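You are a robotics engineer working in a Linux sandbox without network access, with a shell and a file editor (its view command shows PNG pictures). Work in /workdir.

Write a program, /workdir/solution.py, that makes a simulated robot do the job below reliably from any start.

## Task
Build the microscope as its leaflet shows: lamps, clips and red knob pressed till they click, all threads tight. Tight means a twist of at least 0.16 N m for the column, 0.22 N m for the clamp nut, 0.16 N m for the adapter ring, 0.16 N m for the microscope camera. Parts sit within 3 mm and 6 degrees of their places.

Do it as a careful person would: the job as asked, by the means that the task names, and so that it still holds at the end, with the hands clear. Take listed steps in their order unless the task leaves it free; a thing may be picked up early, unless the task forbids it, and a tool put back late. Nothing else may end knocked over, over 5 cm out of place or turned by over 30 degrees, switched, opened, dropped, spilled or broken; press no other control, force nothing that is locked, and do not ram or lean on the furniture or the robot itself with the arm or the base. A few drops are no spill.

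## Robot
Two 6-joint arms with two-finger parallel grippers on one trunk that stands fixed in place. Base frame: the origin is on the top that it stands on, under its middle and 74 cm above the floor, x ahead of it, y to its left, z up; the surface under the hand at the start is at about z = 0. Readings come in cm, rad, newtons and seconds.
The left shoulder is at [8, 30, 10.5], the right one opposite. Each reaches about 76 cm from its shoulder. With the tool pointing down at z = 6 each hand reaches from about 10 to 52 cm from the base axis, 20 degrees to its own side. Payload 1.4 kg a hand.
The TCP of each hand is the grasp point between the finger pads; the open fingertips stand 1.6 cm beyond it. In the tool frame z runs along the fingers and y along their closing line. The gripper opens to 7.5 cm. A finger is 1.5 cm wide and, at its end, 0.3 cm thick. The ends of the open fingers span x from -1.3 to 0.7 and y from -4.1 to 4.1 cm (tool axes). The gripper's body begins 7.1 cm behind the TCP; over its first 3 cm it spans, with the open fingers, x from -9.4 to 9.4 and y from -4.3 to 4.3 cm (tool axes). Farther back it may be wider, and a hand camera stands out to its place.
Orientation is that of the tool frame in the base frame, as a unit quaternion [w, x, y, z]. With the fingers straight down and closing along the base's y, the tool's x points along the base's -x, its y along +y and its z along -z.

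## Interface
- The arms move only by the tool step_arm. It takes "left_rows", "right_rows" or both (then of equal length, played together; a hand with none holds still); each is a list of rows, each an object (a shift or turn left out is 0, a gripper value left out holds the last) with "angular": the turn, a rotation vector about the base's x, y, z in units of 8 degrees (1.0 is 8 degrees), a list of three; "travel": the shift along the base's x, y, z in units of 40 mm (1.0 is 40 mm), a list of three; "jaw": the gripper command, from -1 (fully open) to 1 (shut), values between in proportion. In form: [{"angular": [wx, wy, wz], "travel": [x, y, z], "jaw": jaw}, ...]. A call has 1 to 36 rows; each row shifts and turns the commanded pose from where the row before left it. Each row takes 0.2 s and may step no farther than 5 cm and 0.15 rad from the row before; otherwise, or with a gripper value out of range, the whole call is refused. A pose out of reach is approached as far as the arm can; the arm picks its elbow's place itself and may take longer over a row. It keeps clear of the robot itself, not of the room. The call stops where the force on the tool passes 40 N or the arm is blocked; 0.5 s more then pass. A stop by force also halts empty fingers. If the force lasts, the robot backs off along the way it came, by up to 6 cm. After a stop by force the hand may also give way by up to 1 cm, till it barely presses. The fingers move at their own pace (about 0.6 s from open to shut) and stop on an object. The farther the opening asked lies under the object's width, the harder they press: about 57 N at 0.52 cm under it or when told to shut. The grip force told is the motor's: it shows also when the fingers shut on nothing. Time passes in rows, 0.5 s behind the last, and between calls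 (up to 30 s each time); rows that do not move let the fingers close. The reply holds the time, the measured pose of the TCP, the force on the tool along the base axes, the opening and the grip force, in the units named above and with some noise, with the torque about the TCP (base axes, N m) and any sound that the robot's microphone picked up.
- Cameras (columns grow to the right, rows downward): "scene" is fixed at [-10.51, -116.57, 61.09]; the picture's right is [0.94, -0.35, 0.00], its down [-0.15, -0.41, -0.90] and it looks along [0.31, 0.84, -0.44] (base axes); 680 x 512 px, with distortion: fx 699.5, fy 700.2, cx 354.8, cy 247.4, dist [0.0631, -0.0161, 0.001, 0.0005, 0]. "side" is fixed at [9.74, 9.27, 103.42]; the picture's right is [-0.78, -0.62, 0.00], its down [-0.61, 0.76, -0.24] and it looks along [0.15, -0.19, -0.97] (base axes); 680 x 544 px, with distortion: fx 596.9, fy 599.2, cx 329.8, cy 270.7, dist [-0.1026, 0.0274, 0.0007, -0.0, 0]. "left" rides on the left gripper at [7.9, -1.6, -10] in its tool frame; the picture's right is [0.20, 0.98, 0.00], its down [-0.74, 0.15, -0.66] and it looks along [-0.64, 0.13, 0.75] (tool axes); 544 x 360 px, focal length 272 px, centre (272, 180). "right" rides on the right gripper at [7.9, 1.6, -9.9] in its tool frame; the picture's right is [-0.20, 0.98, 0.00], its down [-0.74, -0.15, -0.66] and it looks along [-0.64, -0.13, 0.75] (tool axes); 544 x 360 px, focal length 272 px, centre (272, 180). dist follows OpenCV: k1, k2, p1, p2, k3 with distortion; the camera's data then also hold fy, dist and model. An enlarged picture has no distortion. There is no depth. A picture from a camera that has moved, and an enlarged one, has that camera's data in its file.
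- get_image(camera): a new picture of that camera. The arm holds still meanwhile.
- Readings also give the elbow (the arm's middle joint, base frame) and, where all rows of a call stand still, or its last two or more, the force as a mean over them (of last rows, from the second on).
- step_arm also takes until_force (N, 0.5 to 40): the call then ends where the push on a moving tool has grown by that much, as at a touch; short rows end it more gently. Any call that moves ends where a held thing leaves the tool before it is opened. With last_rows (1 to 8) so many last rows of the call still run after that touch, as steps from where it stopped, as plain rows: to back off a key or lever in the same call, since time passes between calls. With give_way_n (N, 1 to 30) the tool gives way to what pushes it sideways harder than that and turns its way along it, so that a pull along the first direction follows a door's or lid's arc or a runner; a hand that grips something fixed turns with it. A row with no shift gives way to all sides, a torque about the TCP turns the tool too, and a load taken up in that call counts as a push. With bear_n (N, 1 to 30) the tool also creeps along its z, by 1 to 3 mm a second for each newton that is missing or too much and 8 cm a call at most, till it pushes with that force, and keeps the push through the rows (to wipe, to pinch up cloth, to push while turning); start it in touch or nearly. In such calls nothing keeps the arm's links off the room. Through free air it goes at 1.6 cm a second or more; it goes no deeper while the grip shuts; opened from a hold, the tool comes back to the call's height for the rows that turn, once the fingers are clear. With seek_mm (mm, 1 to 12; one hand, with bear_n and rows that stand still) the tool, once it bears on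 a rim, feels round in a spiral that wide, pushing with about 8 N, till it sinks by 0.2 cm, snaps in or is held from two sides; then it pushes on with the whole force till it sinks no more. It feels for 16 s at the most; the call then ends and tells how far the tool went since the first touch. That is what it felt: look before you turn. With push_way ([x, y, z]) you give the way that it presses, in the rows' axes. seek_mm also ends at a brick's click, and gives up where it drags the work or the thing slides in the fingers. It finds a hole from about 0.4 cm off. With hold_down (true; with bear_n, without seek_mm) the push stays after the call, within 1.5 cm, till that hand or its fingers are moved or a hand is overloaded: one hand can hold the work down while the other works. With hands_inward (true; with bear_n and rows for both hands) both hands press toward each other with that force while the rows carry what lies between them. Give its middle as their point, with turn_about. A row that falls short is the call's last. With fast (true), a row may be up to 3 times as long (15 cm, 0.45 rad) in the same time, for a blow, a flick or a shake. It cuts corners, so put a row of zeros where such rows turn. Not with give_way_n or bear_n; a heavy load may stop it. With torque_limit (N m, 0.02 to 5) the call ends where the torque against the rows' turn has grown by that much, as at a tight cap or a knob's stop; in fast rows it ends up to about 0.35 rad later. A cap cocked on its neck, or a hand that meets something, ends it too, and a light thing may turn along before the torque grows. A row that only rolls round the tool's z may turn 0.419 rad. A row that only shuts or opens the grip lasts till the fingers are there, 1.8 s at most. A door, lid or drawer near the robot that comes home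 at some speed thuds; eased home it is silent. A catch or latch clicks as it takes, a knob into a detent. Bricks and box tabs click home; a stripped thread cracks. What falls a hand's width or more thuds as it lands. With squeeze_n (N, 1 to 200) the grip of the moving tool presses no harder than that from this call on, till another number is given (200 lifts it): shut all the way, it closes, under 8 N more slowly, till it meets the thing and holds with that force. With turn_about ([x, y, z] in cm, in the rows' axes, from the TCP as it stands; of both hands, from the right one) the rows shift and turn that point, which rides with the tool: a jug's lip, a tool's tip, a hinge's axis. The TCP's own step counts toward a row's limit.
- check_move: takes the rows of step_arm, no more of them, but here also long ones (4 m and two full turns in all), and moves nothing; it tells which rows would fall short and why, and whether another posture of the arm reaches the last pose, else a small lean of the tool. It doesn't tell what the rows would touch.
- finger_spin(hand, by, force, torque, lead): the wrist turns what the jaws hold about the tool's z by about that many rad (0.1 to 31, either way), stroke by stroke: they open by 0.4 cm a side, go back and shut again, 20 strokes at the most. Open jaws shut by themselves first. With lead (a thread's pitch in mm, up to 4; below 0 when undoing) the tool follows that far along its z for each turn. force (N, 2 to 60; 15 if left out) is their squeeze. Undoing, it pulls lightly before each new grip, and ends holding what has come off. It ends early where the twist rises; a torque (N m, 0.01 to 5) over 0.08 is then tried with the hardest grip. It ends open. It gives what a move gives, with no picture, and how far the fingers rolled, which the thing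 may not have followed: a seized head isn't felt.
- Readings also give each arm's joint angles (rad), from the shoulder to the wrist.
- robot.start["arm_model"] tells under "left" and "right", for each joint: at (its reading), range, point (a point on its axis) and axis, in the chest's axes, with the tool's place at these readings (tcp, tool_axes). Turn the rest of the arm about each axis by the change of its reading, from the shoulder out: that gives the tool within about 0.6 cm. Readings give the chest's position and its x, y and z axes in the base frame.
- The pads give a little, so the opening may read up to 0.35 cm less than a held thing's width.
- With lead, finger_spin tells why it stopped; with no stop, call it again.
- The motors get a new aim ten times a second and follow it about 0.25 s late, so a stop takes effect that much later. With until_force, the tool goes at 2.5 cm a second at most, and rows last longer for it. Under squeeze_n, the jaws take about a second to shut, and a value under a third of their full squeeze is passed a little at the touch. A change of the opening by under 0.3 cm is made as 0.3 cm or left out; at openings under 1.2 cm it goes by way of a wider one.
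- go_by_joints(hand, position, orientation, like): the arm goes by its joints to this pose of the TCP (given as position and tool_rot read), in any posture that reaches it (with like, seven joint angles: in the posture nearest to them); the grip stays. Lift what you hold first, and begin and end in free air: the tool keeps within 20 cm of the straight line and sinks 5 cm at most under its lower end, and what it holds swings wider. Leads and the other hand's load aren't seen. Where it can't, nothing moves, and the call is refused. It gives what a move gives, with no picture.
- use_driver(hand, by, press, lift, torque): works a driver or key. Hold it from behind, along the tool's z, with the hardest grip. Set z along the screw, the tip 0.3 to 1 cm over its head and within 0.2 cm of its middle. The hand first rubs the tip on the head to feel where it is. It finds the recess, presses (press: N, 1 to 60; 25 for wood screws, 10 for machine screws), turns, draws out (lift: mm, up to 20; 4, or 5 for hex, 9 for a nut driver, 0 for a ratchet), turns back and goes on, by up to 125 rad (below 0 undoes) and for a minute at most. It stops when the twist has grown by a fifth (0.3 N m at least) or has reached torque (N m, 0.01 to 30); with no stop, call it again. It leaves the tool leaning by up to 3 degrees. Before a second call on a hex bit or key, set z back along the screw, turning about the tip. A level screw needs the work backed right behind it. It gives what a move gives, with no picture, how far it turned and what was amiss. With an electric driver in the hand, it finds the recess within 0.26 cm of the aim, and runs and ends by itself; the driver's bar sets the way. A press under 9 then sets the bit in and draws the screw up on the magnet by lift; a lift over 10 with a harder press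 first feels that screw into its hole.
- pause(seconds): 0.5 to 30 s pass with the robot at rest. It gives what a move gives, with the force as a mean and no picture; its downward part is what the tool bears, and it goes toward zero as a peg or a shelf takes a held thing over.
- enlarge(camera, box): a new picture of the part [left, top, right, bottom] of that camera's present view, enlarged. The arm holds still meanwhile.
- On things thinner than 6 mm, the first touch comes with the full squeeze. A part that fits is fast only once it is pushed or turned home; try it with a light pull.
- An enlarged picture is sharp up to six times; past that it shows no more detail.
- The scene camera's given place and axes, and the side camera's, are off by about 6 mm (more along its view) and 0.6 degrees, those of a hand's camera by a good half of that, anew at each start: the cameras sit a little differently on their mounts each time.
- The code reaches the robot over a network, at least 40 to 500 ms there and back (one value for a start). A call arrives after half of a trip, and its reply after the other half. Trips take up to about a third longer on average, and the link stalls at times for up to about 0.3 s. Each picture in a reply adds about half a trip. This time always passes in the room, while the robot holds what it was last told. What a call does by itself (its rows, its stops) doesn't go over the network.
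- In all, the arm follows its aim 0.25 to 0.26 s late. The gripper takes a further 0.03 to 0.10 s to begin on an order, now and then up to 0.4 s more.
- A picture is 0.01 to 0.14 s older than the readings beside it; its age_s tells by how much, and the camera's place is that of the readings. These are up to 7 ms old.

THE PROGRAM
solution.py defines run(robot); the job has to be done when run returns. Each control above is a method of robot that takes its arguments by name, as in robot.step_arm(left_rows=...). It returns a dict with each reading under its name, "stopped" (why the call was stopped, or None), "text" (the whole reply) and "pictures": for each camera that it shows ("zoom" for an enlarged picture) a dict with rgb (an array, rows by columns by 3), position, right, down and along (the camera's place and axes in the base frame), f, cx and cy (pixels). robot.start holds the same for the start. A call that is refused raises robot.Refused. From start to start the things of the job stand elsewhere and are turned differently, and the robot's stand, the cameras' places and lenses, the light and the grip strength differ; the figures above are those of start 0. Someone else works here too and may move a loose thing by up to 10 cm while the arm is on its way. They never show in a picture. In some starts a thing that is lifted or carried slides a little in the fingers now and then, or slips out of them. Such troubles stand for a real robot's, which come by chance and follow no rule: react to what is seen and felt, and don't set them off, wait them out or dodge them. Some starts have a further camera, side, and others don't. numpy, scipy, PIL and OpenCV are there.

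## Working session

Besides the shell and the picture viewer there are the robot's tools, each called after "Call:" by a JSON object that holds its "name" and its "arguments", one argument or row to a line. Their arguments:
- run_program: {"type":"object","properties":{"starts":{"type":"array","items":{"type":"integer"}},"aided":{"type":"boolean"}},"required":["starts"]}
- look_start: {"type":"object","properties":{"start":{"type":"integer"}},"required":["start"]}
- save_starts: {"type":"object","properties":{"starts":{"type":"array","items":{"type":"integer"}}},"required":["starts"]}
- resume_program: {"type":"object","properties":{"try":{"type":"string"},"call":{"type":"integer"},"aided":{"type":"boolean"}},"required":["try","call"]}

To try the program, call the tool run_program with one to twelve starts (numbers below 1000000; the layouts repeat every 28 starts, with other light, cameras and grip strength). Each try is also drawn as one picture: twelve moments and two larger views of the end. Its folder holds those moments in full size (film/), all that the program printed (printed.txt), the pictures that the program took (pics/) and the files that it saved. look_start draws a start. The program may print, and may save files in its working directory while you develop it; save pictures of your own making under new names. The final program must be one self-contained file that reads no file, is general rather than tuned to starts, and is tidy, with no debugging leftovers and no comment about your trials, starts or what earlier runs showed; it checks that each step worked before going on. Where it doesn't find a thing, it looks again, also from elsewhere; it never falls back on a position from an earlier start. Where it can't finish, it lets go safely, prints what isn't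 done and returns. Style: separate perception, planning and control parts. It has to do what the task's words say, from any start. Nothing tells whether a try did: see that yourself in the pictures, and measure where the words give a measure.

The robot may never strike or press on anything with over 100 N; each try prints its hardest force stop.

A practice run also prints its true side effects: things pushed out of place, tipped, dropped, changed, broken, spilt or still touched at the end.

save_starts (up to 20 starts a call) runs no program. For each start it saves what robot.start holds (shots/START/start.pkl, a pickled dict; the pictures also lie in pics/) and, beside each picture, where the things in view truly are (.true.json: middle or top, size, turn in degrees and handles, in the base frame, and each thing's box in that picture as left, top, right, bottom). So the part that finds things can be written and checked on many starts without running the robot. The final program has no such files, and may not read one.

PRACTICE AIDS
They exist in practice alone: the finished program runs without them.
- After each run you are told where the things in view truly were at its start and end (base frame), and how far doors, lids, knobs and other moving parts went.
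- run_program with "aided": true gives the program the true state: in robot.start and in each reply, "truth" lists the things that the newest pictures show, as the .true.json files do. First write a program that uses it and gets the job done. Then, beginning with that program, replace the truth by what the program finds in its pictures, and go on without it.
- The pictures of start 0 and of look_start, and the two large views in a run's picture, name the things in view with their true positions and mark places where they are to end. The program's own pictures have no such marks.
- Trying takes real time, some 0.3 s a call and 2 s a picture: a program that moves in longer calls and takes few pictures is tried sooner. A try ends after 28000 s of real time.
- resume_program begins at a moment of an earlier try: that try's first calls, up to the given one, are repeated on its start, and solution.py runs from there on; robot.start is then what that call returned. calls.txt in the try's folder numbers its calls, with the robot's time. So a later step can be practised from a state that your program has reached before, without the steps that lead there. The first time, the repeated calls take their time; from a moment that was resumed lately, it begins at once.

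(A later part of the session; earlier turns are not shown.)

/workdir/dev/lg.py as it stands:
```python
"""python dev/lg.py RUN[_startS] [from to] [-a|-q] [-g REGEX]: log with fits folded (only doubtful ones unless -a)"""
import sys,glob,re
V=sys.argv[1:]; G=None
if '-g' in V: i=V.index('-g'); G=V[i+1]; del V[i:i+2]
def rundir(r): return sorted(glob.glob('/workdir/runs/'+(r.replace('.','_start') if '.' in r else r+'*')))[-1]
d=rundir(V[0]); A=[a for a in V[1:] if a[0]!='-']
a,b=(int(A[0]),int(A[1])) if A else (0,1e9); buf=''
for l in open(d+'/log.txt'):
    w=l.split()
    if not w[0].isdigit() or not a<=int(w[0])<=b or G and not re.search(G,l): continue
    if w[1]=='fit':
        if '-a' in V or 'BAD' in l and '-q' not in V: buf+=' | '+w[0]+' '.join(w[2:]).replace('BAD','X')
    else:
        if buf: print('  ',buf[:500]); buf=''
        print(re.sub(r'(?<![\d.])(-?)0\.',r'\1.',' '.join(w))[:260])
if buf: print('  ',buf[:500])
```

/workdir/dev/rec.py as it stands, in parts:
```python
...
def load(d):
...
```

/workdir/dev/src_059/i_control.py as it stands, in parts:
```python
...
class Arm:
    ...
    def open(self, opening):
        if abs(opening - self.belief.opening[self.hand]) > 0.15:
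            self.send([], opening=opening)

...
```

```bash
cd /workdir && cat src/h_grasp.py
```

```text
from g_plan import *

# =====================================================================================
# Planning, part 2: where each part belongs, and how to hold it on its way there.
# =====================================================================================

PAD = np.array([(x, 0, z) for x in np.arange(-2.5, 0.6, 0.1) for z in np.arange(-0.8, 1.45, 0.1)
                if x > -0.57 - 0.86 * (1.44 - z)])
LEANS = np.arange(-84, 91, 7) * DEG


class Grip:
    """Two opposite faces of a part: their distance, the heights they span, and the fingertips' height.

    Flat faces are met with the hand heading along them; round ones (along is None) from any side.
    A spare grip serves to move the part about or to steady it, but not to put it home.  All is told in a frame that
    is the part's own one turned by some angle about x."""

    leans, slack = LEANS, 1.3

    def __init__(self, width, span, tip, at=(0, 0), along=None, leeway=0, cost=0.0, spare=False, tipped=0):
        self.width, self.span, self.tip, self.at, self.cost, self.spare = width, span, tip, at, cost, spare
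        self.along, self.frame = along, pose(turn=rot(EX * tipped * DEG))
        self.middle = apply(self.frame, (*at, tip + 0.5))
        self.opening, self.ajar = min(width + self.slack, OPEN), min(width + 0.9, OPEN)
        self.round_about = self.opening if along is None else OPEN
        self.headings = DEG * (np.arange(0, 360, 12) if along is None else
                               np.add.outer((along, along + 180), np.arange(-leeway, leeway + 1, 12)).ravel())

    def attitudes(self, attempt):
        """Headings and leans to try; those of each further attempt lie between the ones before."""
        sideways, over = wrap(attempt * np.array([0.382, 0.586]), 1)
        return product(self.headings + sideways * 12 * DEG * (len(self.headings) > 2), self.leans + over * 5 * DEG)

    def tool(self, heading, lean):
        """The tool's pose in the part's frame."""
        turn = tool_turn(heading, lean)
        pad = PAD @ turn.T
        height = pad[:, 2] - pad[:, 2].min() + self.tip
        middle = pad[(height >= self.span[0]) & (height <= self.span[1])].mean(0)
        return self.frame @ pose((*(self.at - middle[:2]), self.tip - pad[:, 2].min()), turn)


class Pinch(Grip):
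    """A spare grip on a narrow flange, from the side and with the fingers' straight edges."""

    leans, slack = np.array([83, 88]) * DEG, 2.4

    def tool(self, heading, lean):
        turn = tool_turn(heading, lean)
        return pose(EZ * self.tip - turn @ (0.58, 0, 0.4), turn)


class Sidelong(Grip):
    """A grip at some height on a part that has toppled: the fingertips reach only a little past its axis."""

    leans = np.r_[-139:-40:7, 41:140:7] * DEG

    def __init__(self, width, height, cost=0.5, **options):
        super().__init__(width, None, height - 0.5, cost=cost, **options)
        self.past = np.clip(0.33 * width, 0.35, 1.0)

    def tool(self, heading, lean):
        turn = tool_turn(heading, lean)
        pad = PAD @ turn.T
        beyond = pad @ unit(turn[:, 2] * (1, 1, 0))
        touching = pad[np.abs(beyond.max() - self.past - beyond) < 0.08]
        return self.frame @ pose((*self.at, self.tip + 0.5) - touching.mean(0), turn)


class Upturned(Sidelong):
    """A spare grip that takes a part which lies upside down, and lays it on its side."""

    leans = np.array([-135, -133, 135, 137, 139, 141]) * DEG

    def __init__(self, width, height, **options):
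        super().__init__(width, height, spare=True, **options)
        self.past = 0.5 * self.past + 0.1


class Thread:
    """The twist (N m) that makes it tight, a squeeze (N) that slips well above that, and what turns along with it.

    The pitch is given where the hand's camera can't see the part go down."""

    def __init__(self, tight, squeeze, drags=None, pitch=0.0):
        self.tight, self.squeeze, self.drags, self.pitch = tight, squeeze, drags, pitch


class Part:
    """joint tells how the part is joined to its host, and seat is its pose on that.

    Heights over the seat: depth is where it first meets the host, and rest where it stops before it is pressed or
    screwed; from slide it may go the rest of the way by itself.  The first lead of its way down is a loose fit.
    lift is how far it has to rise out of its holder, and play how far its yaw may be off (None: any yaw will do).
    sag is how it tilts (degrees about x and y) as long as it isn't clamped, and snap the push (N) that should make it click."""

    def __init__(self, joint, host, seat, depth, grips, rest=0.0, slide=0.0, lead=0.0, lift=0.0, play=None, weight=0.0,
                 sag=(0, 0), thread=None, snap=28):
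        self.thread, self.snap, self.is_poised = thread, snap, slide >= depth
        self.joint, self.host, self.seat, self.depth, self.grips = joint, host, upright(*seat), depth, grips
        self.rest, self.slide, self.lead, self.lift, self.weight = rest, slide, lead, lift, weight
        self.any_yaw, self.play = play is None, np.inf if play is None else play * DEG
        self.sag = pose(EZ * 2.6 * np.hypot(*sag) * DEG, rot(np.r_[sag, 0] * DEG))


def on_stud(z, grips, joint="loose", **options):
    return Part(joint, "base", (*COLUMN_AT, z), 22.56 - z, grips, **options)


def on_shaft(z, grips, **options):
    return on_stud(z, grips, lead=1.7, **options)


def far_ring(width, height, tip):
    return Grip(width, (0, height), tip, (0, -ARM_LENGTH), cost=0.5, spare=True)


PARTS = {
    "knob": Part("click", "base", (*KNOB_AT, 2.28), 1.04, [Grip(2.22, (0, 1.55), 0.4)], rest=0.24),
    "plate": Part("loose", "base", (*STAGE_AT, 2.0), 0.5,
                  [Grip(5.98, (0, 0.56), z, cost=cost) for z, cost in ((-0.1, 0), (0.25, 2), (0.42, 4))], slide=0.5, lift=0.3),
    **{f"clip {i + 1}": Part("click", "base", (*at, 2.87), 0.7, [Grip(1.14, (0.2, 1.15), 0.42, along=90, leeway=48)],
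                             rest=0.1, lift=0.7, play=3, snap=15) for i, at in enumerate(CLIPS_AT)},
    **{f"lamp {i + 1}": Part("click", "base", (*at, 3.19), 1.0, [Grip(1.5, (0, 2.3), 0.95)], rest=0.2, lift=1.0, play=3)
       for i, at in enumerate(LAMPS_AT)},
    "column": Part("thread", "base", (*COLUMN_AT, 2.58), 1.47,
                   [Grip(2.0, (5, 18), z, cost=0.01 * z) for z in (7, 10, 13, 15.5)], rest=0.6, lift=2.0, weight=3.5,
                   thread=Thread(0.16, 50, pitch=0.15)),
    "collar": on_shaft(7.57, [Grip(3.56, (0, 1.18), 0.25)], slide=11),
    "lamp bracket": on_shaft(8.77, [Grip(3.4, (0, 1.96), 0.25), far_ring(6.6, 0.95, 0.25)], slide=10, play=0.8,
                             sag=(1.3, 0)),
    "spacer": on_shaft(10.77, [Grip(3.0, (0, 4.47), z) for z in (1.2, 2.6)], slide=8),
    "ring light": Part("loose", "lamp bracket", (0, -ARM_LENGTH, 0.28), 0.67, [Grip(5.6, (0, 2.19), 0.95)]),
    "focus arm": on_shaft(15.27, [Grip(3.6, (0, 3.96), z) for z in (0.8, 2.0)] + [far_ring(5.2, 2.96, 0.8)],
                          slide=3, play=0.8, weight=2.0, sag=(1.2, 0)),
    "screen bracket": on_shaft(19.27, [Grip(3.4, (0, 1.56), 0.25)]
                               + [Grip(2.3, (0, 1.76), 0.25, (x, 0), 0, spare=True) for x in (7, 9.5, 12)]
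                               + [Grip(1.76, (-1.15, 1.15), -1.1, (x, 0.88), 0, spare=True, tipped=90) for x in (11, 13.5)],
                               play=0.8, sag=(0, 6.5)),
    "washer": on_stud(20.87, [Grip(3.0, (0, 0.28), -0.3), Grip(3.0, (0, 0.28), 0.01, cost=2)], slide=0.9, lift=0.5,
                      sag=(0, 6.5)),
    "nut": on_stud(21.17, [Grip(3.6, (0.8, 2.1), 0.5)], "thread", rest=0.75, thread=Thread(0.22, 40, "screen bracket")),
    "lens": Part("loose", "focus arm", (0, -ARM_LENGTH, -3.01), 5.97,
                 [Grip(3.42, (6.5, 8.89), 6.75), Pinch(4.4, (5.97, 6.48), 6.2, spare=True)], weight=2.0),
    "adapter": Part("thread", "lens", (0, 0, 8.89), 0.57, [Grip(3.6, (0, 1.78), 0.25), Grip(3.6, (0, 1.78), 0.8, cost=0.6)],
                    rest=0.25, thread=Thread(0.16, 20)),
    "camera": Part("thread", "adapter", (0, 0, 1.78), 0.57,
                   [Grip(4.8, (1.05, 3.95), z, along=a) for a in (0, 90) for z in (1.2, 2.0, 2.8)], rest=0.25,
                   thread=Thread(0.16, 22, "lens")),
    "monitor": Part("loose", "screen bracket", (9.47, 0, 0.66), 1.1,
                    [Grip(1.4, (0, 7.15), z, (x, 0), 0, cost=0.05 * abs(x))
                     for x in (-4.3, -2, 2, 4.3) for z in (2.5, 3.5, 4.5, 5.4)], lift=1.5, play=3, weight=1.5),
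}

# Further grips, for parts that have toppled.
TOPPLED = {
    "knob": [Sidelong(2.22, 1.0), Upturned(2.22, 0.2)],
    "clip": [Sidelong(1.14, 0.85), Sidelong(1.14, 1.1, 0.8),
             *[Sidelong(0.1, z, 2.0, along=0, spare=True, tipped=90) for z in (2.2, 3.2)]],
    "lamp": [Sidelong(1.5, 1.5), Sidelong(0.52, 3.5, 1.0), Sidelong(1.48, -0.7, 1.0, at=(0, 5.1), tipped=120)],
    "column": [Sidelong(2.0, z, 0.05 * z) for z in (6.5, 9, 12)],
    "collar": [Sidelong(3.56, 0.7)],
    "spacer": [Sidelong(3.0, z) for z in (2.0, 3.3)],
    "ring light": [Sidelong(5.6, 1.5), Upturned(5.6, 0.6)],
    "screen bracket": [Grip(1.76, (-1.15, 1.15), -0.5, (x, side * 0.88), 0, spare=True, tipped=side * 90)
                       for x in (7, 10, 13) for side in (-1, 1)],
    "nut": [Sidelong(3.6, 1.5), Upturned(3.6, 0.8)],
    "lens": [Sidelong(3.42, 7.6), Sidelong(3.8, 3.8, spare=True)],
    "adapter": [Sidelong(3.6, 0.9), Upturned(3.6, 0.45)],
    "camera": [grip for a in (0, 90) for grip in (Sidelong(4.8, 2.5, along=a), Upturned(4.8, 1.8, along=a))],
    "monitor": [Grip(7.15, (-0.7, 0.7), -0.35, (x, side * 3.575), 0, spare=True, tipped=side * 90)
                for x in (-3.5, 0, 3.5) for side in (-1, 1)]}


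def seat_of(belief, name, z=0.0, yaw=0.0):
    return belief.place(PARTS[name].host) @ PARTS[name].seat @ upright(0, 0, z, yaw)


def least_clearance(room, tools, body, limit=1.0):
    """The least clearance over some tool poses; -1 if one is out of reach."""
    postures = [room.reach(tool) for tool in tools]
    if any(q is None for q in postures):
        return -1.0
    least = limit
    for q in postures:
        least = min(least, room.clearance(q, body, limit))
        if least < 0:
            break
    return least


def way_out(room, tool, body, length=4.5):
    """The pose at the end of the freest straight way out from a tool pose, or None."""
    here, back = least_clearance(room, [tool], body), -tool[:3, 2]
    ahead = unit((tool[:3, 3] - arm_foot(room.hand)) * (1, 1, 0))
    plain = (back, EZ, unit(back + EZ), unit(back * (1, 1, 0)), unit(back * (1, 1, 0.3)), unit(EZ + 0.25 * ahead))
    slanting = [tool[:3, :3] @ unit((np.cos(a), np.sin(a), -z)) for z in (2, 1, 0.5, 0) for a in np.arange(8) * np.pi / 4]
    best, most = None, 0.0
    for far, ways, enough in ((length, plain, 1.2), (0.6 * length, plain, 1.2), (1.6 * length, plain, 0.5),
                              (length, slanting, 1.2), (0.6 * length, slanting, 0.5)):
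        for way in ways:
            tools = [shifted(tool, s * way) for s in np.linspace(0, far, 2 + int(far / 0.8))[1:]]
            end = least_clearance(room, tools[-1:], body, 1.6) if way.any() else -1
            if end > most + 0.1 and least_clearance(room, tools, body) > min(here - 0.08, 0.35):
                best, most = tools[-1], end
        if most > enough:
            break
    return best if most > 0.5 else None


class Putting:
    """How a held part is brought home: its yaw on the seat, how far it slides by itself, and a cost."""

    def __init__(self, room, name, grip, hold, yaw):
        part, self.yaw, self.cost = PARTS[name], yaw, np.inf
        self.tool = seat_of(room.belief, name, 0, yaw) @ hold
        shut, ajar = (hand_body(room.hand, round(min(grip.width + more, OPEN), 1)) for more in (0, 0.9))
        clear = least_clearance(room, [shifted(self.tool, EZ * (part.depth + 1.0))], shut)
        heights = np.linspace(part.depth, 0, 2 + int(part.depth / 0.8)) if part.slide > 1 else (part.depth, part.slide)
        self.slide = np.inf
        for height in heights if clear > 0.15 else ():
            here = least_clearance(room, [shifted(self.tool, EZ * height)], ajar)
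            if here < (0.5 if height > part.slide > 1 or self.slide <= part.slide else 0.03):
                break
            self.slide, clear = height, min(clear, here)
        if self.slide <= part.slide:
            room_left = min(joint_room(room.reach(shifted(self.tool, EZ * z))) for z in (self.slide, part.depth + 1.0))
            self.cost = (tight_cost(clear) + 0.15 * self.slide + 4 * max(0, 0.2 - room_left)
                         + (abs(yaw) * shows_yaw(name) if is_makeshift(part, grip) else press_cost(room, part, self.tool)))


def tight_cost(clearance):
    return 0.25 / (clearance + 0.1)


def press_cost(room, part, tool):
    """A press is firmest where it leaves the soft wrist unloaded."""
    q = room.reach(tool) if part.joint == "click" else None
    return 0.0 if q is None else 8 * np.linalg.norm(weight_torques(room.hand, q)[3:])


def puttings(room, name, grip, hold):
    """The ways to put a part home that is held so (the tool's pose in its frame), the best first."""
    part = PARTS[name]
    yaws = [] if grip.spare else range(0, 360, 12) if part.any_yaw else range(-96, 97, 16) if is_makeshift(part, grip) else [0]
    return sorted([p for p in (Putting(room, name, grip, hold, yaw * DEG) for yaw in yaws) if p.cost < np.inf],
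                  key=lambda p: p.cost)


def is_makeshift(part, grip):
    """Whether a grip only gets a part into its socket, to be taken again for turning it true and pressing it."""
    return part.joint == "click" and isinstance(grip, Sidelong)


class Taking:
    """One way for a hand to hold a part."""

    def __init__(self, hand, grip, heading, lean):
        self.hand, self.grip, self.heading, self.lean = hand, grip, heading, lean
        self.hold, self.body = grip.tool(heading, lean), hand_body(hand, round(grip.opening, 1))

    def is_above_table(self, place):
        return apply(place @ self.hold, self.body.points)[:, 2].min() > 0.13

    def cost_at(self, room, place, lift):
        """The cost of taking the part at a place and lifting it; infinite where that can't be done."""
        tool = place @ self.hold
        low, high = room.reach(tool), room.reach(shifted(tool, EZ * lift))
        clear = -1 if low is None or high is None else room.clearance(low, self.body, 0.6)
        if clear < 0.1:
            return np.inf
        return (tight_cost(clear) + self.grip.cost + 0.5 * abs(self.lean - 20 * DEG) + 4 * max(0, 0.2 - joint_room(high))
                + 0.1 * np.abs(low[4:] - (np.pi / 2, 0)).sum() + 0.07 * max(0, -SIDE[self.hand] * tool[1, 3] - 12)
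                + 0.8 * max(0, 2 - own_room(room.error, low)))


@lru_cache(4)
def all_takings(name, attempt, is_lying):
    """The holds in which the open hand is clear of the part itself."""
    grips = PARTS[name].grips + TOPPLED.get(kind(name), []) * is_lying
< truncated 78 characters >s for attitude in grip.attitudes(attempt)]
    return [t for t in takings
            if shape_of(name).distance(inv(t.hold), t.body.points, 0.5) > min(0.3, 0.3 * (t.grip.opening - t.grip.width))]


def ranked(pairs):
    """The (cost, choice) pairs that are possible, the cheapest first."""
    return sorted([pair for pair in pairs if pair[0] < np.inf], key=lambda pair: pair[0])


class Planner:
    """Chooses how to get one part from where it is to its seat; shunned are (hand, tool pose) pairs that have failed."""

    def __init__(self, belief, name, shunned=(), attempt=0, leave_out=()):
        self.belief, self.name, self.part, self.onward, self.shunned = belief, name, PARTS[name], {}, shunned
        self.is_stuck, self.is_lying = attempt >= 2, bool(tilt_of(belief.place(name)) > 0.7)
        self.takings = all_takings(name, attempt, self.is_lying)
        self.rooms = {hand: Room(belief, hand, leave_out, other_arm=False, daring=True) for hand in SIDE}
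        self.without = {hand: Room(belief, hand, [name, *belief.riders(name)], other_arm=False) for hand in SIDE}

    def onward_cost(self, taking):
        key = taking.hand, taking.grip, taking.lean, self.part.any_yaw or taking.heading
        if key not in self.onward:
            ways = puttings(self.without[taking.hand], self.name, taking.grip, taking.hold)
            self.onward[key] = ways[0].cost if ways else np.inf
        return self.onward[key]

    def pickings(self, lift=None):
        place, lift = self.belief.place(self.name), self.part.lift + 1.5 if lift is None else lift
        found = ranked((t.cost_at(self.rooms[t.hand], place, lift), t) for t in self.takings)
        return ranked((cost + self.drawback(t, place @ t.hold), t) for cost, t in found)

    def drawback(self, taking, tool):
        """The cost of taking a part unseen, or much as in an attempt that did not come off."""
        eye = apply(tool, CAMERA_MOUNT[taking.hand][:3, 3] - 2 * EZ)
        repeats = [max(0.4 * self.is_stuck, 1 - gap(tool, old)[1] / 0.8) for hand, old in self.shunned if hand == taking.hand]
        return 2.0 * self.without[taking.hand].hides(eye, tool[:3, 3]) + 2.5 * sum(repeats)

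    def direct(self):
        """Holds that serve from where the part lies all the way to its seat, and keep well off the robot's body."""
        return ranked((cost + self.onward_cost(t), t) for cost, t in self.pickings()
                      if self.rooms[t.hand].reach(self.belief.place(self.name) @ t.hold, spare=1.4) is not None)

    def first_holds(self, spots):
        """The holds to start with; those that need no change of hold come first, until several attempts have failed."""
        direct = self.direct()[:25]
        if not self.is_stuck:
            yield from direct
        detours = self.detours(self.pickings(), spots)[:25]
        yield from ranked([(cost, way.first) for cost, way in detours] + direct * self.is_stuck)

    def in_place(self):
        """Holds for setting right a part that is on its host already."""
        seat = seat_of(self.belief, self.name, 0, self.part.any_yaw * yaw_of(self.belief.local[self.name]))
        return ranked((cost + t.cost_at(self.without[t.hand], seat, 0) - 0.12 * np.hypot(*t.grip.at)
                       + press_cost(self.without[t.hand], self.part, seat @ t.hold), t) for cost, t in self.pickings(0))

    def finals(self, most, rest=None):
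        """Some good holds for putting the part home, in which it can be taken from a pose of rest."""
        return some_of(ranked((self.onward_cost(t), t) for t in self.takings if rest is None or t.is_above_table(rest)), most)

    def best_at(self, choices, place, lift):
        return ranked((cost + t.cost_at(self.without[t.hand], place, lift), t) for cost, t in choices)

    def partners(self, first, finals):
        return [(cost, t) for cost, t in finals if t.hand != first.hand and hands_apart(first, t) > 2.4]

    def rests(self):
        """The ways to set the part aside: upright if it can stand; a toppled one also on its side, and on the base,
        beside which the hand can go lower."""
        rests, up = [poses[0] for poses in any_way(self.name)], self.belief.place(self.name)[2, :3]
        standing = [rest for rest in rests if is_standing(rest)]
        lying = sorted([rest for rest in rests if 0.7 < tilt_of(rest) < 1.9], key=lambda rest: -rest[2, :3] @ up)
        raised = [shifted(rest, EZ * FLOORS["base"][2]) for rest in standing + lying[:1] * shows_yaw(self.name)]
        return standing + (lying[:1] + raised + lying[1:] * (self.name in ("monitor", "camera"))) * self.is_lying

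    def free_places(self, rest, spots):
        """For spot after spot on the table, or on the base if a pose of rest is that high, the turns that have room there."""
        skin, points, base = shape_of(self.name).skin(0.6), self.without["left"].trees[0][0].data, self.belief.place("base")
        level = apply(rest, skin)[:, 2].min()
        is_raised, tree = level > 1, cKDTree(points[points[:, 2] > level + 0.1], balanced_tree=False)
        feet = skin[apply(rest, skin)[:, 2] < level + 0.2]
        for spot in RANDOM.permutation(apply(base, np.mgrid[-6:7:2, -9:10:2, 0:1].reshape(3, -1).T))[:, :2] if is_raised else spots:
            places = [upright(*spot, 0, yaw) @ rest for yaw in np.arange(0, 360, 30) * DEG]
            yield [place for place in places
                   if tree.query(apply(place, skin), distance_upper_bound=4)[0].min() > (1.2 if is_raised or self.is_stuck else 3.0)
                   and (not is_raised or (np.abs(apply(inv(base) @ place, feet)[:, :2]) + 1 < FLOORS["base"][:2]).all())]

    def by_table(self, firsts, seconds, spots):
        """Ways to set the part aside with one of the first holds, so that it can be taken with one of the second.

        seconds gives those for a pose of rest."""
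        found = []
        for rest in self.rests():
            downs = some_of([(cost, t) for cost, t in firsts if t.is_above_table(rest)], 40)
            ups = seconds(rest) if downs and not found else []
            for places in self.free_places(rest, spots) if ups else ():
                for place in places:
                    down = self.best_at(downs, place, 3)
                    up = self.best_at(ups, place, 3) if down else []
                    found += [(down[0][0] + up[0][0] + 2 / len(up), Detour(down[0][1], place))] if up else []
                if len(found) > 25:
                    break
        return found

    def resting_places(self, holds, spots):
        """Ways to set the part aside with one of some holds, so that it can be taken again."""
        return ranked(self.by_table(holds, lambda rest: some_of(holds, 40), spots))

    def by_hand(self, firsts):
        """Ways to pass the part from one of the first holds to the other hand."""
        finals, found = self.finals(12), []
        partners = {first: self.partners(first, finals) for _, first in firsts}
        firsts = [(cost, first) for cost, first in firsts if partners[first]]
        for _ in range(2000 if firsts else 0):
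            place = upright(*RANDOM.uniform((16, -32, 6, 0), (42, 26, 18, 2 * np.pi)))
            place = place @ pose(turn=rot(EY * RANDOM.uniform(-0.6, 0.6)))
            for cost, first in self.best_at([firsts[i] for i in RANDOM.permutation(len(firsts))[:6]], place, 1)[:1]:
                for more, final in self.best_at(partners[first], place, 1)[:1]:
                    postures = {t.hand: joints_for(t.hand, place @ t.hold) for t in (first, final)}
                    bodies = {t.hand: t.body.holding(shape_of(self.name), inv(t.hold)) for t in (first, final)}
                    if min(arms_apart(self.belief, postures),
                           *[self.without[hand].clearance(postures[hand], bodies[hand]) for hand in SIDE]) > 2.0:
                        found.append((cost + more + 0.3 * tilt_of(place), Detour(first, place, final)))
            if len(found) > 25:
                break
        return found

    def detours(self, firsts, spots):
        """Ways to get from one of the first holds to a final one, if need be by table and then from hand to hand."""
        found = self.by_table(firsts, lambda rest: self.finals(90, rest), spots) + self.by_hand(firsts)
        if not found:
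            finals = self.finals(6)
            givers = [(0.0, t) for t in self.takings if abs(t.lean - 0.2) < 0.5 and self.partners(t, finals)]
            found = self.by_table(firsts, lambda rest: [givers[i] for i in thinned(len(givers), 90)], spots)
        return ranked(found)


class Detour:
    """A change of hold: the first hold brings the part to a place, on the table or within the taker's reach."""

    def __init__(self, first, place, taker=None):
        self.first, self.place, self.taker = first, place, taker


def obstacle(belief, name, attempt):
    """Of the parts that stand about, the one that is most in the way of taking some part."""
    def farness(other):
        return shape_of(other).distance(belief.place(other), belief.place(name)[None, :3, 3], 50) - 0.6 * height_of(other)

    standing = [other for other in PARTS if other != name and belief.parent[other] in (None, "tray")
                and any(is_standing(poses[0]) for poses in any_way(other)) and farness(other) < 9]
    return max(sorted(standing, key=farness)[:4], default=None,
               key=lambda other: len(Planner(belief, name, (), attempt, [other]).pickings()))


def some_of(choices, most):
    """A sample of the better choices."""
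    return [choices[i] for i in thinned(min(len(choices), 5 * most), most)]


def hands_apart(first, second):
    points = apply(inv(first.hold) @ second.hold, second.body.points)
    opening = round(first.grip.opening, 1)
    return min(shape.distance(np.eye(4), points, 5.0)
               for shape in (fingers_shape(opening), palm_shape(opening), camera_shape(first.hand)))


def arms_apart(belief, postures, openings=None):
    left, right = (belief.arm_things(hand, postures[hand], openings and openings[hand]) for hand in SIDE)
    points = np.vstack([apply(place, shape.skin(1.3)) for shape, place in left])
    return min(shape.distance(place, points, 5.0) for shape, place in right)


class Turning:
    """The longest stroke that a hand can make round a seated part: its first heading and its length."""

    def __init__(self, room, name, grip, lean):
        self.belief, self.name, self.hand, self.grip, self.lean = room.belief, name, room.hand, grip, lean
        self.body, self.whole = hand_body(room.hand, round(grip.round_about, 1)), self
        self.first, self.facing, angles = 0.0, yaw_of(seat_of(self.belief, name)), np.arange(0, 360, 6) * DEG
        free = [room.reach(tool, 0.1) is not None and room.reach(shifted(tool, EZ), 0.07) is not None
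                and least_clearance(room, [tool], self.body) > 0.5 for tool in map(self.tool, angles)]
        start, count = longest_run(free * 2)
        self.length = min(count - 1, 24) * 6 * DEG
        self.first = self.heading((start + (count - 1) / 2) * 6 * DEG - self.length / 2)

    @property
    def cost(self):
        return self.grip.cost + 0.5 * abs(self.lean - 30 * DEG) - self.length

    @property
    def is_useful(self):
        """A square part can be gripped afresh only a quarter turn back."""
        return self.length > (29 if is_round(self.name) else 95) * DEG

    def heading(self, angle):
        return self.first - angle

    def tool(self, angle, height=0.0):
        """The tool's pose at an angle along the stroke, which keeps its headings when the seat swings."""
        seat = seat_of(self.belief, self.name, height)
        return seat @ upright(0, 0, 0, self.facing - yaw_of(seat)) @ self.grip.tool(self.heading(angle), self.lean)

    def arc(self, start, end, height=0.0):
        return [self.tool(angle, height) for angle in np.linspace(start, end, 2 + int(abs(end - start) / (7.9 * DEG)))]

    def beside(self, helper, opening):
        """The longest part of the stroke that keeps clear of the other arm; a square part is kept hold of meanwhile."""
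        angles, part, other = np.arange(0, self.length + 0.01, 12 * DEG), copy(self), OTHER[self.hand]
        own, margin = (self.grip.round_about, 2.4) if is_round(self.name) else (self.grip.width, 1.75)
        free = [arms_apart(self.belief, {self.hand: joints_for(self.hand, self.tool(angle)), other: helper},
                           {self.hand: own, other: opening}) > margin for angle in angles]
        if not all(free):
            start, count = longest_run(free)
            part.first, part.length = self.heading(angles[start]), (count - 1) * 12 * DEG
        return part


def longest_run(flags):
    """Where the longest run of true flags begins, and its length."""
    runs = [[*flags, False].index(False, i) - i for i in range(len(flags))]
    return int(np.argmax(runs)), max(runs)


def turnings(belief, name):
    """The ways to turn a part on its thread, the best first."""
    found = []
    for hand in SIDE:
        room = Room(belief, hand, [name], other_arm=False)
        for grip in {grip.tip: grip for grip in PARTS[name].grips}.values():
            for lean in grip.leans[grip.leans > 0]:
                skin = hand_body(hand, round(grip.round_about, 1)).points
                if all(shape_of(name).distance(upright(0, 0, 0, yaw), apply(grip.tool(0, lean), skin), 1.0) > 0.3
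                       for yaw in (0, np.pi / 4)):
                    found.append(Turning(room, name, grip, lean))
    return sorted([turning for turning in found if turning.is_useful], key=lambda turning: turning.cost)


def steadied_turnings(belief, name, planner):
    """Ways to turn a part, each with a hold of the other hand on what would turn along."""
    held, found = PARTS[name].thread.drags, []
    holds, ways = planner(held).in_place(), turnings(belief, name)
    for hand in SIDE:
        best = sorted([way for way in ways if way.hand == hand], key=lambda way: -way.grip.tip)[:4]
        for cost, taking in some_of([(cost, t) for cost, t in holds if t.hand != hand and t.grip.spare], 50):
            helper = joints_for(taking.hand, belief.place(held) @ taking.hold)
            parts = [way.beside(helper, taking.grip.ajar) for way in best]
            found += [(part.cost + 0.3 * cost, (part, taking)) for part in parts if part.length > 29 * DEG]
    return ranked(found)


def anchorings(belief, planner):
    """Holds of the right hand on the screen bracket that leave the left one room at the focus arm."""
    def postures(name, hand):
        return [(cost, t, joints_for(hand, belief.place(name) @ t.hold))
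                for cost, t in planner(name).in_place() if t.hand == hand and t.grip.spare]

    rings = postures("focus arm", "left")[:3]
    return [(cost, t) for cost, t, q in postures("screen bracket", "right")[:40]
            if any(arms_apart(belief, {"left": ring, "right": q}, dict(left=OPEN, right=t.grip.width)) > 3.5 for _, _, ring in rings)]
```

```bash
cd /workdir && for s in 124 125 126 127 128 129 130 131 132 133 134 135; do echo "== $s"; python dev/lg.py 059.$s -g 'AUDIT' | cut -c1-260; done; cat dev/devrun.py; cat dev/probe.py
```

```text
== 124
== 125
== 126
== 127
1543 AUDIT nut 0:-.22 .2:.23 1.6:.24 2.5:.26 3.4:.48 4.5:.42 5.5:.47 7.0:.34 7.8:.75
1552 AUDIT nut again 0:-.0 .3:.25 1.1:.39 2.3:.55 3.1:.5 4.7:.63
1563 AUDIT arms [-2.38 -2.33 -2.76] eased .00
1585 AUDIT camera 0:.04 .3:.29 1.2:.44 2.2:.59
== 128
1315 AUDIT nut 0:.01 .1:.08 1.4:.14 1.9:.59
1321 AUDIT nut again 0:-.04 .3:.1 .4:.62
1329 AUDIT arms [-.27 -.3 -.46] eased .00
1349 AUDIT camera 0:.03 .4:.39 1.0:.53
== 129
1219 AUDIT nut 0:.04 .5:.06 1.5:.09 3.1:.13 4.6:.08 5.1:.48 5.6:.58
1226 AUDIT nut again 0:.02 .3:.12 .6:.46 1.3:.63
1234 AUDIT arms [-.65 -1.05 -1.3 ] eased .92
1256 AUDIT camera 0:-.35 .5:.28 1.1:.35 1.9:.51
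== 130
== 131
== 132
== 133
1268 AUDIT nut 0:-.01 .5:.04 1.5:.14 2.9:.3 3.9:.28 5.5:.3 6.3:.39 6.8:.64
1274 AUDIT nut again 0:.0 .2:.27 .5:.65
1282 AUDIT arms [-3.68 -3.94 -3.88] eased 4.82
1291 AUDIT failed camera no way to take the lens
== 134
1258 AUDIT nut 0:.02 .2:.02 1.2:.12 2.5:.13 3.4:.14 4.9:.29 5.0:.58
1267 AUDIT nut again 0:-.09 .2:.2 .6:.43 1.7:.42 2.4:.46 3.9:.47
1279 AUDIT arms [-1.32 -1.87 -1.35] eased .00
1302 AUDIT camera 0:-.24 .2:.06 .9:.29 1.9:.43 2.4:.6
== 135
1116 AUDIT nut 0:-.05 .4:.06 1.3:.11 3.2:.13 4.3:.08 5.4:.17 6.6:.29 7.3:.58
1125 AUDIT nut again 0:-.11 .3:.07 .4:.36 1.7:.49 2.7:.5 3.8:.63
1132 AUDIT arms [-2.08 -2.61 -2.85] eased 3.00
1153 AUDIT camera 0:-.22 .4:.27 .7:.41 1.3:.62
"""dev only: logging, overlays, checkpoints"""
import sys,os,time,pickle,traceback; sys.path[:0]=['/workdir/dev','/workdir/src']
from rec import Rec
from m_build import *
np.set_printoptions(suppress=True,precision=2,linewidth=200)
class D: pass
def log(*w):
    D.f.write(f'{D.rec.n-1+D.n0} '+' '.join('%.2f'%x if isinstance(x,float) else str(x) for x in w)+'\n'); D.f.flush()
def overlay(eyes,view,name,fit):
    view.dev=getattr(view,'dev',[]); sh=shape_of(name)
    o=Outline(view,sh,fit.place,eyes.belief.things([name]),300) if fit.count else None
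    if o is not None and len(o.points):
        px=view.project(apply(fit.place,o.points)); D.rec.note(n=view.n,name=name,camera=view.camera,place=fit.place,share=fit.share,tools={h:(eyes.belief.place(h+" fingers"),eyes.belief.opening[h]) for h in SIDE},px=px.astype(np.float32),ok=np.abs(o.match(px,2*fit.tolerance))<fit.tolerance)
def start(robot,n0=0):
    D.rec=Rec(robot); D.f=open('log.txt','w'); D.t0=time.time(); D.n0=n0
    for m in list(sys.modules.values()):
        if getattr(m,'__file__',None) and '/workdir/src/' in m.__file__: m.log=log; m.checkpoint=keep
    om,ov=Eyes.measure,Eyes.view
    def view(s,*a):
        v=ov(s,*a); v.n=D.rec.n-1; return v
    def measure(s,v,name,*a,**k):
        f=om(s,v,name,*a,**k)
        if f.count: log('   fit',v.hand[0],name,f.count,'%.2f/%.1f'%(f.share,f.surprise),'' if f.sound else 'BAD'); overlay(s,v,name,f)
        return f
    Eyes.view,Eyes.measure=view,measure
    return D.rec
def save(b,tag,**kw):
    pickle.dump(dict(belief=b.belief,weights={h:a.weight for h,a in b.arms.items()},arms={h:(a.aim,a.trim) for h,a in b.arms.items()},attrs={k:v for k,v in vars(b).items() if k not in('robot','belief','eyes','arms') and not callable(v)},call=D.rec.n-1+D.n0,**kw),open(f'state_{tag}.pkl','wb')); log('SAVED',tag,'wall %d cpu %d'%(time.time()-D.t0,time.process_time()))
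def keep(b,tag):
    save(b,tag if tag!='trouble' else 'trouble%d'%(D.rec.n-1+D.n0))
    D.bad=getattr(D,'bad',0)+1 if tag=='trouble' else 0
    if D.bad>3 or time.time()-D.t0>getattr(D,'limit',7200): raise RuntimeError('cut off')
def resume(robot,run,tag,call=None):
    """belief from a checkpoint; robot.start is the reply of that call"""
    import glob
    d=sorted(glob.glob('/workdir/runs/'+(run.replace('.','_start') if '.' in run else run+'*')))[-1]
    S=pickle.load(open(f'{d}/state_{tag}.pkl','rb')); S['call']=call or S['call']; open('n0','w').write(str(S['call']))
    S['belief'].lost=getattr(S['belief'],'lost',set()); S['attrs'].setdefault('sought',{})
    robot=start(robot,S['call']); b=Builder(robot,S['belief'])
    for k,v in S.get('attrs',{}).items(): setattr(b,k.replace('screwed','homed'),v)
    for h,(aim,trim) in S.get('arms',{}).items(): b.arms[h].aim,b.arms[h].trim=aim,trim
    for h,w in S.get('weights',{}).items(): b.arms[h].weight=w
    if b.load:
        l=b.load; old=l.grip; l.part=PARTS[l.name]; l.grip=l.planned.grip=min(l.part.grips,key=lambda g:abs(g.width-old.width)+abs(g.tip-old.tip)+np.abs(np.subtract(g.at,old.at)).sum())
    return robot,b,b.belief,S
def heard(r): return [l for l in r['text'].split('\n') if not l.startswith(('left_','right_','time','chest','left joints','right joints','stops so'))]
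def guard(b,f):
    try: f()
    except Exception as e:
        save(b,'crash'); tb=traceback.extract_tb(e.__traceback__); print('CRASH',D.rec.n-1+D.n0,repr(e),[f'{os.path.basename(t.filename)[:1]}:{t.name}:{t.lineno}' for t in tb[1:]])
def replay_aims(b,run,call):
    """bring the arms' aims from the checkpoint that `run` began with up to its call `call`"""
    import glob; from rec import load
    d=sorted(glob.glob('/workdir/runs/'+(run.replace('.','_start') if '.' in run else run+'*')))[-1]; n0=int(open(d+'/n0').read()); open('n0','w').write(str(call)); D.n0=call
    for n,name,kw,r in load(d):
        if name!='step_arm' or n+n0>call: continue
        for h,a in b.arms.items():
            for w in kw.get(h+'_rows',[]): a.aim=pose(a.aim[:3,3]+4*np.array(w.get('travel',[0,0,0])),rot(np.array(w.get('angular',[0,0,0]))*8*DEG)@a.aim[:3,:3])
            if r['stopped'] and h+'_rows' in kw: a.aim=chain(h,np.delete(r[h+'_joint angles'],2))[0]
Builder.tell=lambda s,n: None
import sys; sys.path.insert(0,'/workdir/dev')
from devrun import *
def run(robot):
    b=Builder(start(robot)); guard(b,b.build)
```

```bash
cd /workdir; ls start0 start0/pics; ls runs | tail -15
```

```text
start0:
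pics

start0/pics:
000_left.json
000_left.png
000_right.json
000_right.png
000_scene.json
000_scene.png
000_side.json
000_side.png
058_start121
058_start122
058_start123
059_start124
059_start125
059_start126
059_start127
059_start128
059_start129
059_start130
059_start131
059_start132
059_start133
059_start134
059_start135
```

```bash
cd /workdir && ls shots | head -3; f=$(ls shots/*/pics/*right.true.json | head -1); python - <<EOF
import json,glob
for f in sorted(glob.glob('/workdir/shots/*/pics/*.true.json'))[:8]:
    d=json.load(open(f)); L=d if isinstance(d,list) else d.get('things',d)
    print(f,len(L),[t['name'] if isinstance(t,dict) else t for t in L])
print(json.dumps(L[0])[:600]); print(json.dumps(L[-1])[:600])
EOF
python dev/lg.py 059.135 -g 'SAVED|SWING|ARMS|TURN' | cut -c1-140; cat dev/rec.py
```

```text
0
1
10
/workdir/shots/0/pics/000_left.true.json 16 ['microscope base', 'stage plate', 'collar', 'lamp bracket', 'ring light', 'spacer tube', 'focus arm', 'screen bracket', 'brass washer', 'zoom lens', 'small monitor', 'stage clip', 'spot lamp', 'stage clip', 'spot lamp', 'dimmer knob']
/workdir/shots/0/pics/000_right.true.json 16 ['microscope base', 'stage plate', 'collar', 'lamp bracket', 'ring light', 'spacer tube', 'focus arm', 'screen bracket', 'brass washer', 'zoom lens', 'small monitor', 'stage clip', 'spot lamp', 'stage clip', 'spot lamp', 'dimmer knob']
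/workdir/shots/0/pics/000_scene.true.json 16 ['microscope base', 'stage plate', 'collar', 'lamp bracket', 'ring light', 'spacer tube', 'focus arm', 'screen bracket', 'brass washer', 'zoom lens', 'small monitor', 'stage clip', 'spot lamp', 'stage clip', 'spot lamp', 'dimmer knob']
/workdir/shots/0/pics/000_side.true.json 16 ['microscope base', 'stage plate', 'collar', 'lamp bracket', 'ring light', 'spacer tube', 'focus arm', 'screen bracket', 'brass washer', 'zoom lens', 'small monitor', 'stage clip', 'spot lamp', 'stage clip', 'spot lamp', 'dimmer knob']
/workdir/shots/1/pics/000_left.true.json 16 ['microscope base', 'stage plate', 'collar', 'lamp bracket', 'ring light', 'spacer tube', 'focus arm', 'screen bracket', 'brass washer', 'zoom lens', 'small monitor', 'stage clip', 'spot lamp', 'stage clip', 'spot lamp', 'dimmer knob']
/workdir/shots/1/pics/000_right.true.json 16 ['microscope base', 'stage plate', 'collar', 'lamp bracket', 'ring light', 'spacer tube', 'focus arm', 'screen bracket', 'brass washer', 'zoom lens', 'small monitor', 'stage clip', 'spot lamp', 'stage clip', 'spot lamp', 'dimmer knob']
/workdir/shots/1/pics/000_scene.true.json 16 ['microscope base', 'stage plate', 'collar', 'lamp bracket', 'ring light', 'spacer tube', 'focus arm', 'screen bracket', 'brass washer', 'zoom lens', 'small monitor', 'stage clip', 'spot lamp', 'stage clip', 'spot lamp', 'dimmer knob']
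/workdir/shots/1/pics/000_side.true.json 16 ['microscope base', 'stage plate', 'collar', 'lamp bracket', 'ring light', 'spacer tube', 'focus arm', 'screen bracket', 'brass washer', 'zoom lens', 'small monitor', 'stage clip', 'spot lamp', 'stage clip', 'spot lamp', 'dimmer knob']
{"name": "microscope base", "centre": [32.2, -7.7, 2.0], "size": [16.0, 22.0, 4.0], "yaw": -97.0, "tilt": 0, "foot_top_z": [0.0, 4.0], "box": [261, 213, 390, 357]}
{"name": "dimmer knob", "centre": [38.0, 11.9, 0.9], "size": [2.2, 2.2, 1.7], "yaw": -81.0, "tilt": 0, "foot_top_z": [0.0, 1.7], "box": [198, 297, 213, 312]}
70 SAVED knob wall 265 cpu 42
97 SAVED plate wall 343 cpu 56
135 SAVED clip 1 wall 404 cpu 63
182 SAVED clip 2 wall 482 cpu 72
225 SAVED lamp 1 wall 581 cpu 80
265 SAVED lamp 2 wall 658 cpu 87
293 TURN column right 42.00 144.00 13
353 SAVED column wall 877 cpu 104
385 SAVED collar wall 921 cpu 110
423 SAVED lamp bracket wall 981 cpu 117
454 SAVED spacer wall 1032 cpu 125
484 SAVED ring light wall 1089 cpu 133
517 SAVED focus arm wall 1146 cpu 141
551 SAVED screen bracket wall 1198 cpu 146
578 SAVED washer wall 1251 cpu 154
626 TURN nut left 56.00 114.00 .50
712 SAVED nut wall 2103 cpu 175
749 SAVED lens wall 2164 cpu 181
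783 TURN adapter right 42.00 120.00 .25
831 SAVED adapter wall 2513 cpu 196
859 TURN camera right 49.00 108.00 2.80
962 ARMS [-1.32 -.47 -3.17] [.22 .2 .49]
966 ARMS [-1.4 -.68 -3. ] [.16 .15 .39]
1005 ARMS [-.13 .89] [.24 .23]
1005 SWING focus arm .00
1005 SAVED trouble1005 wall 3160 cpu 238
1016 ARMS [-.18 .97 -.79] [.19 .17 .44]
1020 ARMS [-.13 1.01 -.8 ] [.14 .13 .36]
1020 SAVED camera wall 3189 cpu 242
1089 ARMS [-.29 .94 -.12] [.21 .2 .32]
1089 SAVED monitor wall 3322 cpu 271
1091 ARMS [-.21 1.03 -.17] [.21 .19 .33]
1095 ARMS [-.18 1. -.23] [.15 .14 .28]
1097 SAVED built wall 3337 cpu 275
1101 ARMS [-.12 1.1 -.51] [.19 .19 .26]
1101 TURN nut left 56.00 42.00 .50
1132 ARMS [-2.2 -1.51 -3.37] [.18 .16 .3 ]
1132 TURN camera left 56.00 108.00 2.80
"""dev only: record every call"""
import pickle, time, numpy as np, cv2, os
class Rec:
    def __init__(s, robot):
        s._r=robot; s.start=robot.start; s.Refused=robot.Refused; s.f=open('rec.pkl','wb'); s.n=0
        os.makedirs('im',exist_ok=True); s._save('start',{},robot.start)
    def _save(s,name,kw,r):
        d=dict(r); d['pictures']={}
        for c,p in r.get('pictures',{}).items():
            p=dict(p); fn=f'im/{s.n:04d}_{c}.jpg'; cv2.imwrite(fn,p.pop('rgb')[:,:,::-1],[cv2.IMWRITE_JPEG_QUALITY,98,cv2.IMWRITE_JPEG_SAMPLING_FACTOR,cv2.IMWRITE_JPEG_SAMPLING_FACTOR_444]); p['file']=fn; d['pictures'][c]=p
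        pickle.dump((s.n,name,kw,d),s.f); s.f.flush(); s.n+=1
    def note(s,**kw):
        pickle.dump((s.n,'note',kw,{}),s.f); s.f.flush()
    def __getattr__(s,name):
        f=getattr(s._r,name)
        def g(**kw):
            r=f(**kw); s._save(name,kw,r); return r
        return g
def load(d):
    out=[]
    with open(d+'/rec.pkl','rb') as f:
        while True:
            try: e=pickle.load(f)
            except EOFError: break
            for p in e[3].get('pictures',{}).values(): p['file']=d+'/'+p['file']
            out.append(e)
    return out
def pic(p):
    p=dict(p); p['rgb']=cv2.imread(p['file'])[:,:,::-1].copy(); return p
```

```bash
cd /workdir && python - <<EOF
import json,glob,collections
c=collections.Counter(); ex={}
for f in glob.glob('/workdir/runs/*/**/*.true.json',recursive=True)+glob.glob('/workdir/shots/*/pics/*.true.json'):
    d=json.load(open(f)); L=d if isinstance(d,list) else d.get('things',d)
    c[len(L)]+=1
    for t in L: ex.setdefault(t['name'],t)
print(c); print(list(ex))
for k in ex:
    if any(w in k for w in('col','nut','adap','cam')): print(ex[k])
EOF
ls runs/059_start135 | head -40; grep -il "column" runs/05[6-9]*/*.txt | head; python dev/lg.py 059.135 660 712 -q | cut -c1-150
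```

```text
Counter({16: 192})
['microscope base', 'stage plate', 'collar', 'lamp bracket', 'ring light', 'spacer tube', 'focus arm', 'screen bracket', 'brass washer', 'zoom lens', 'small monitor', 'stage clip', 'spot lamp', 'dimmer knob']
{'name': 'collar', 'centre': [16.2, 6.4, 0.6], 'size': [3.6, 3.4, 1.2], 'yaw': -121.0, 'tilt': 0, 'foot_top_z': [0.0, 1.2], 'box': [374, 347, 393, 366]}
calls.txt
film
film.png
im
log.txt
pics
printed.txt
rec.pkl
solution.py
state_adapter.pkl
state_built.pkl
state_camera.pkl
state_clip 1.pkl
state_clip 2.pkl
state_collar.pkl
state_column.pkl
state_focus arm.pkl
state_knob.pkl
state_lamp 1.pkl
state_lamp 2.pkl
state_lamp bracket.pkl
state_lens.pkl
state_monitor.pkl
state_nut.pkl
state_plate.pkl
state_ring light.pkl
state_screen bracket.pkl
state_spacer.pkl
state_trouble1005.pkl
state_washer.pkl
runs/056_start111/log.txt
runs/056_start56/log.txt
runs/056_start57/log.txt
runs/056_start58/log.txt
runs/056_start60/log.txt
runs/056_start62/log.txt
runs/056_start67/log.txt
runs/056_start70/log.txt
runs/056_start71/log.txt
runs/056_start72/log.txt
661 turn 114.00 -.00 [ .3 -1.2 1.9] .00 .41 3.51
664 turn 114.00 -.02 [ 4. -3.9 3.4] .00 .36 3.48
667 turn 114.00 .03 [ .2 -2.7 2.5] .00 .32 3.48
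670 turn 114.00 .09 [-3.8 -1.4 1. ] .00 .28 3.48
673 turn 114.00 .05 [-2.3 -.7 .9] .00 .26 3.48
676 turn 114.00 .08 [-6.2 .9 -.3] .00 .21 3.51
679 turn 28.50 .09 [ 2.2 -5.2 4.1] .00 .16 3.51
680 turn 28.50 .03 [ 1.4 -1.8 1.4] .00 .16 3.51
681 turn 28.50 .09 [-5.2 -.3 . ] .00 .16 3.51
682 turn 28.50 .02 [-2.3 -1.5 -1.2] .00 .16 3.51
685 turn 28.50 .06 [.1 .8 2.7] .00 .10 3.48
686 turn 28.50 .12 [ .2 -.5 3.6] .00 .10 3.48
687 turn 28.50 .01 [-3.6 1.2 -.1] .00 .10 3.48
688 turn 28.50 .09 [-1.5 -1.4 .7] .00 .10 3.45
691 turn 28.50 .09 [ 1.5 -3.6 4.1] .00 .10 3.45
692 turn 28.50 .05 [ .1 -1. 2.2] .00 .10 3.45
693 turn 28.50 .11 [-.7 -.2 .7] .00 .10 3.45
694 turn 28.50 .12 [-5.2 -.5 .4] .00 .10 3.45
697 turn 28.50 .14 [ .1 -2.9 4.1] .00 .08 3.45
698 turn 28.50 .10 [-.7 -1.3 2.9] .00 .08 3.45
699 turn 28.50 .14 [-2.1 -.2 1.3] .00 .08 3.45
700 turn 28.50 .07 [-1.9 -1.4 1.3] .00 .08 3.45
703 turn 28.50 .52 [-.2 -1.9 1.8] .00 .07 3.48
706 turn 25.00 .60 [-.4 -3.6 -.3] .00 .07 3.48
712 SAVED nut wall 2103 cpu 175
```

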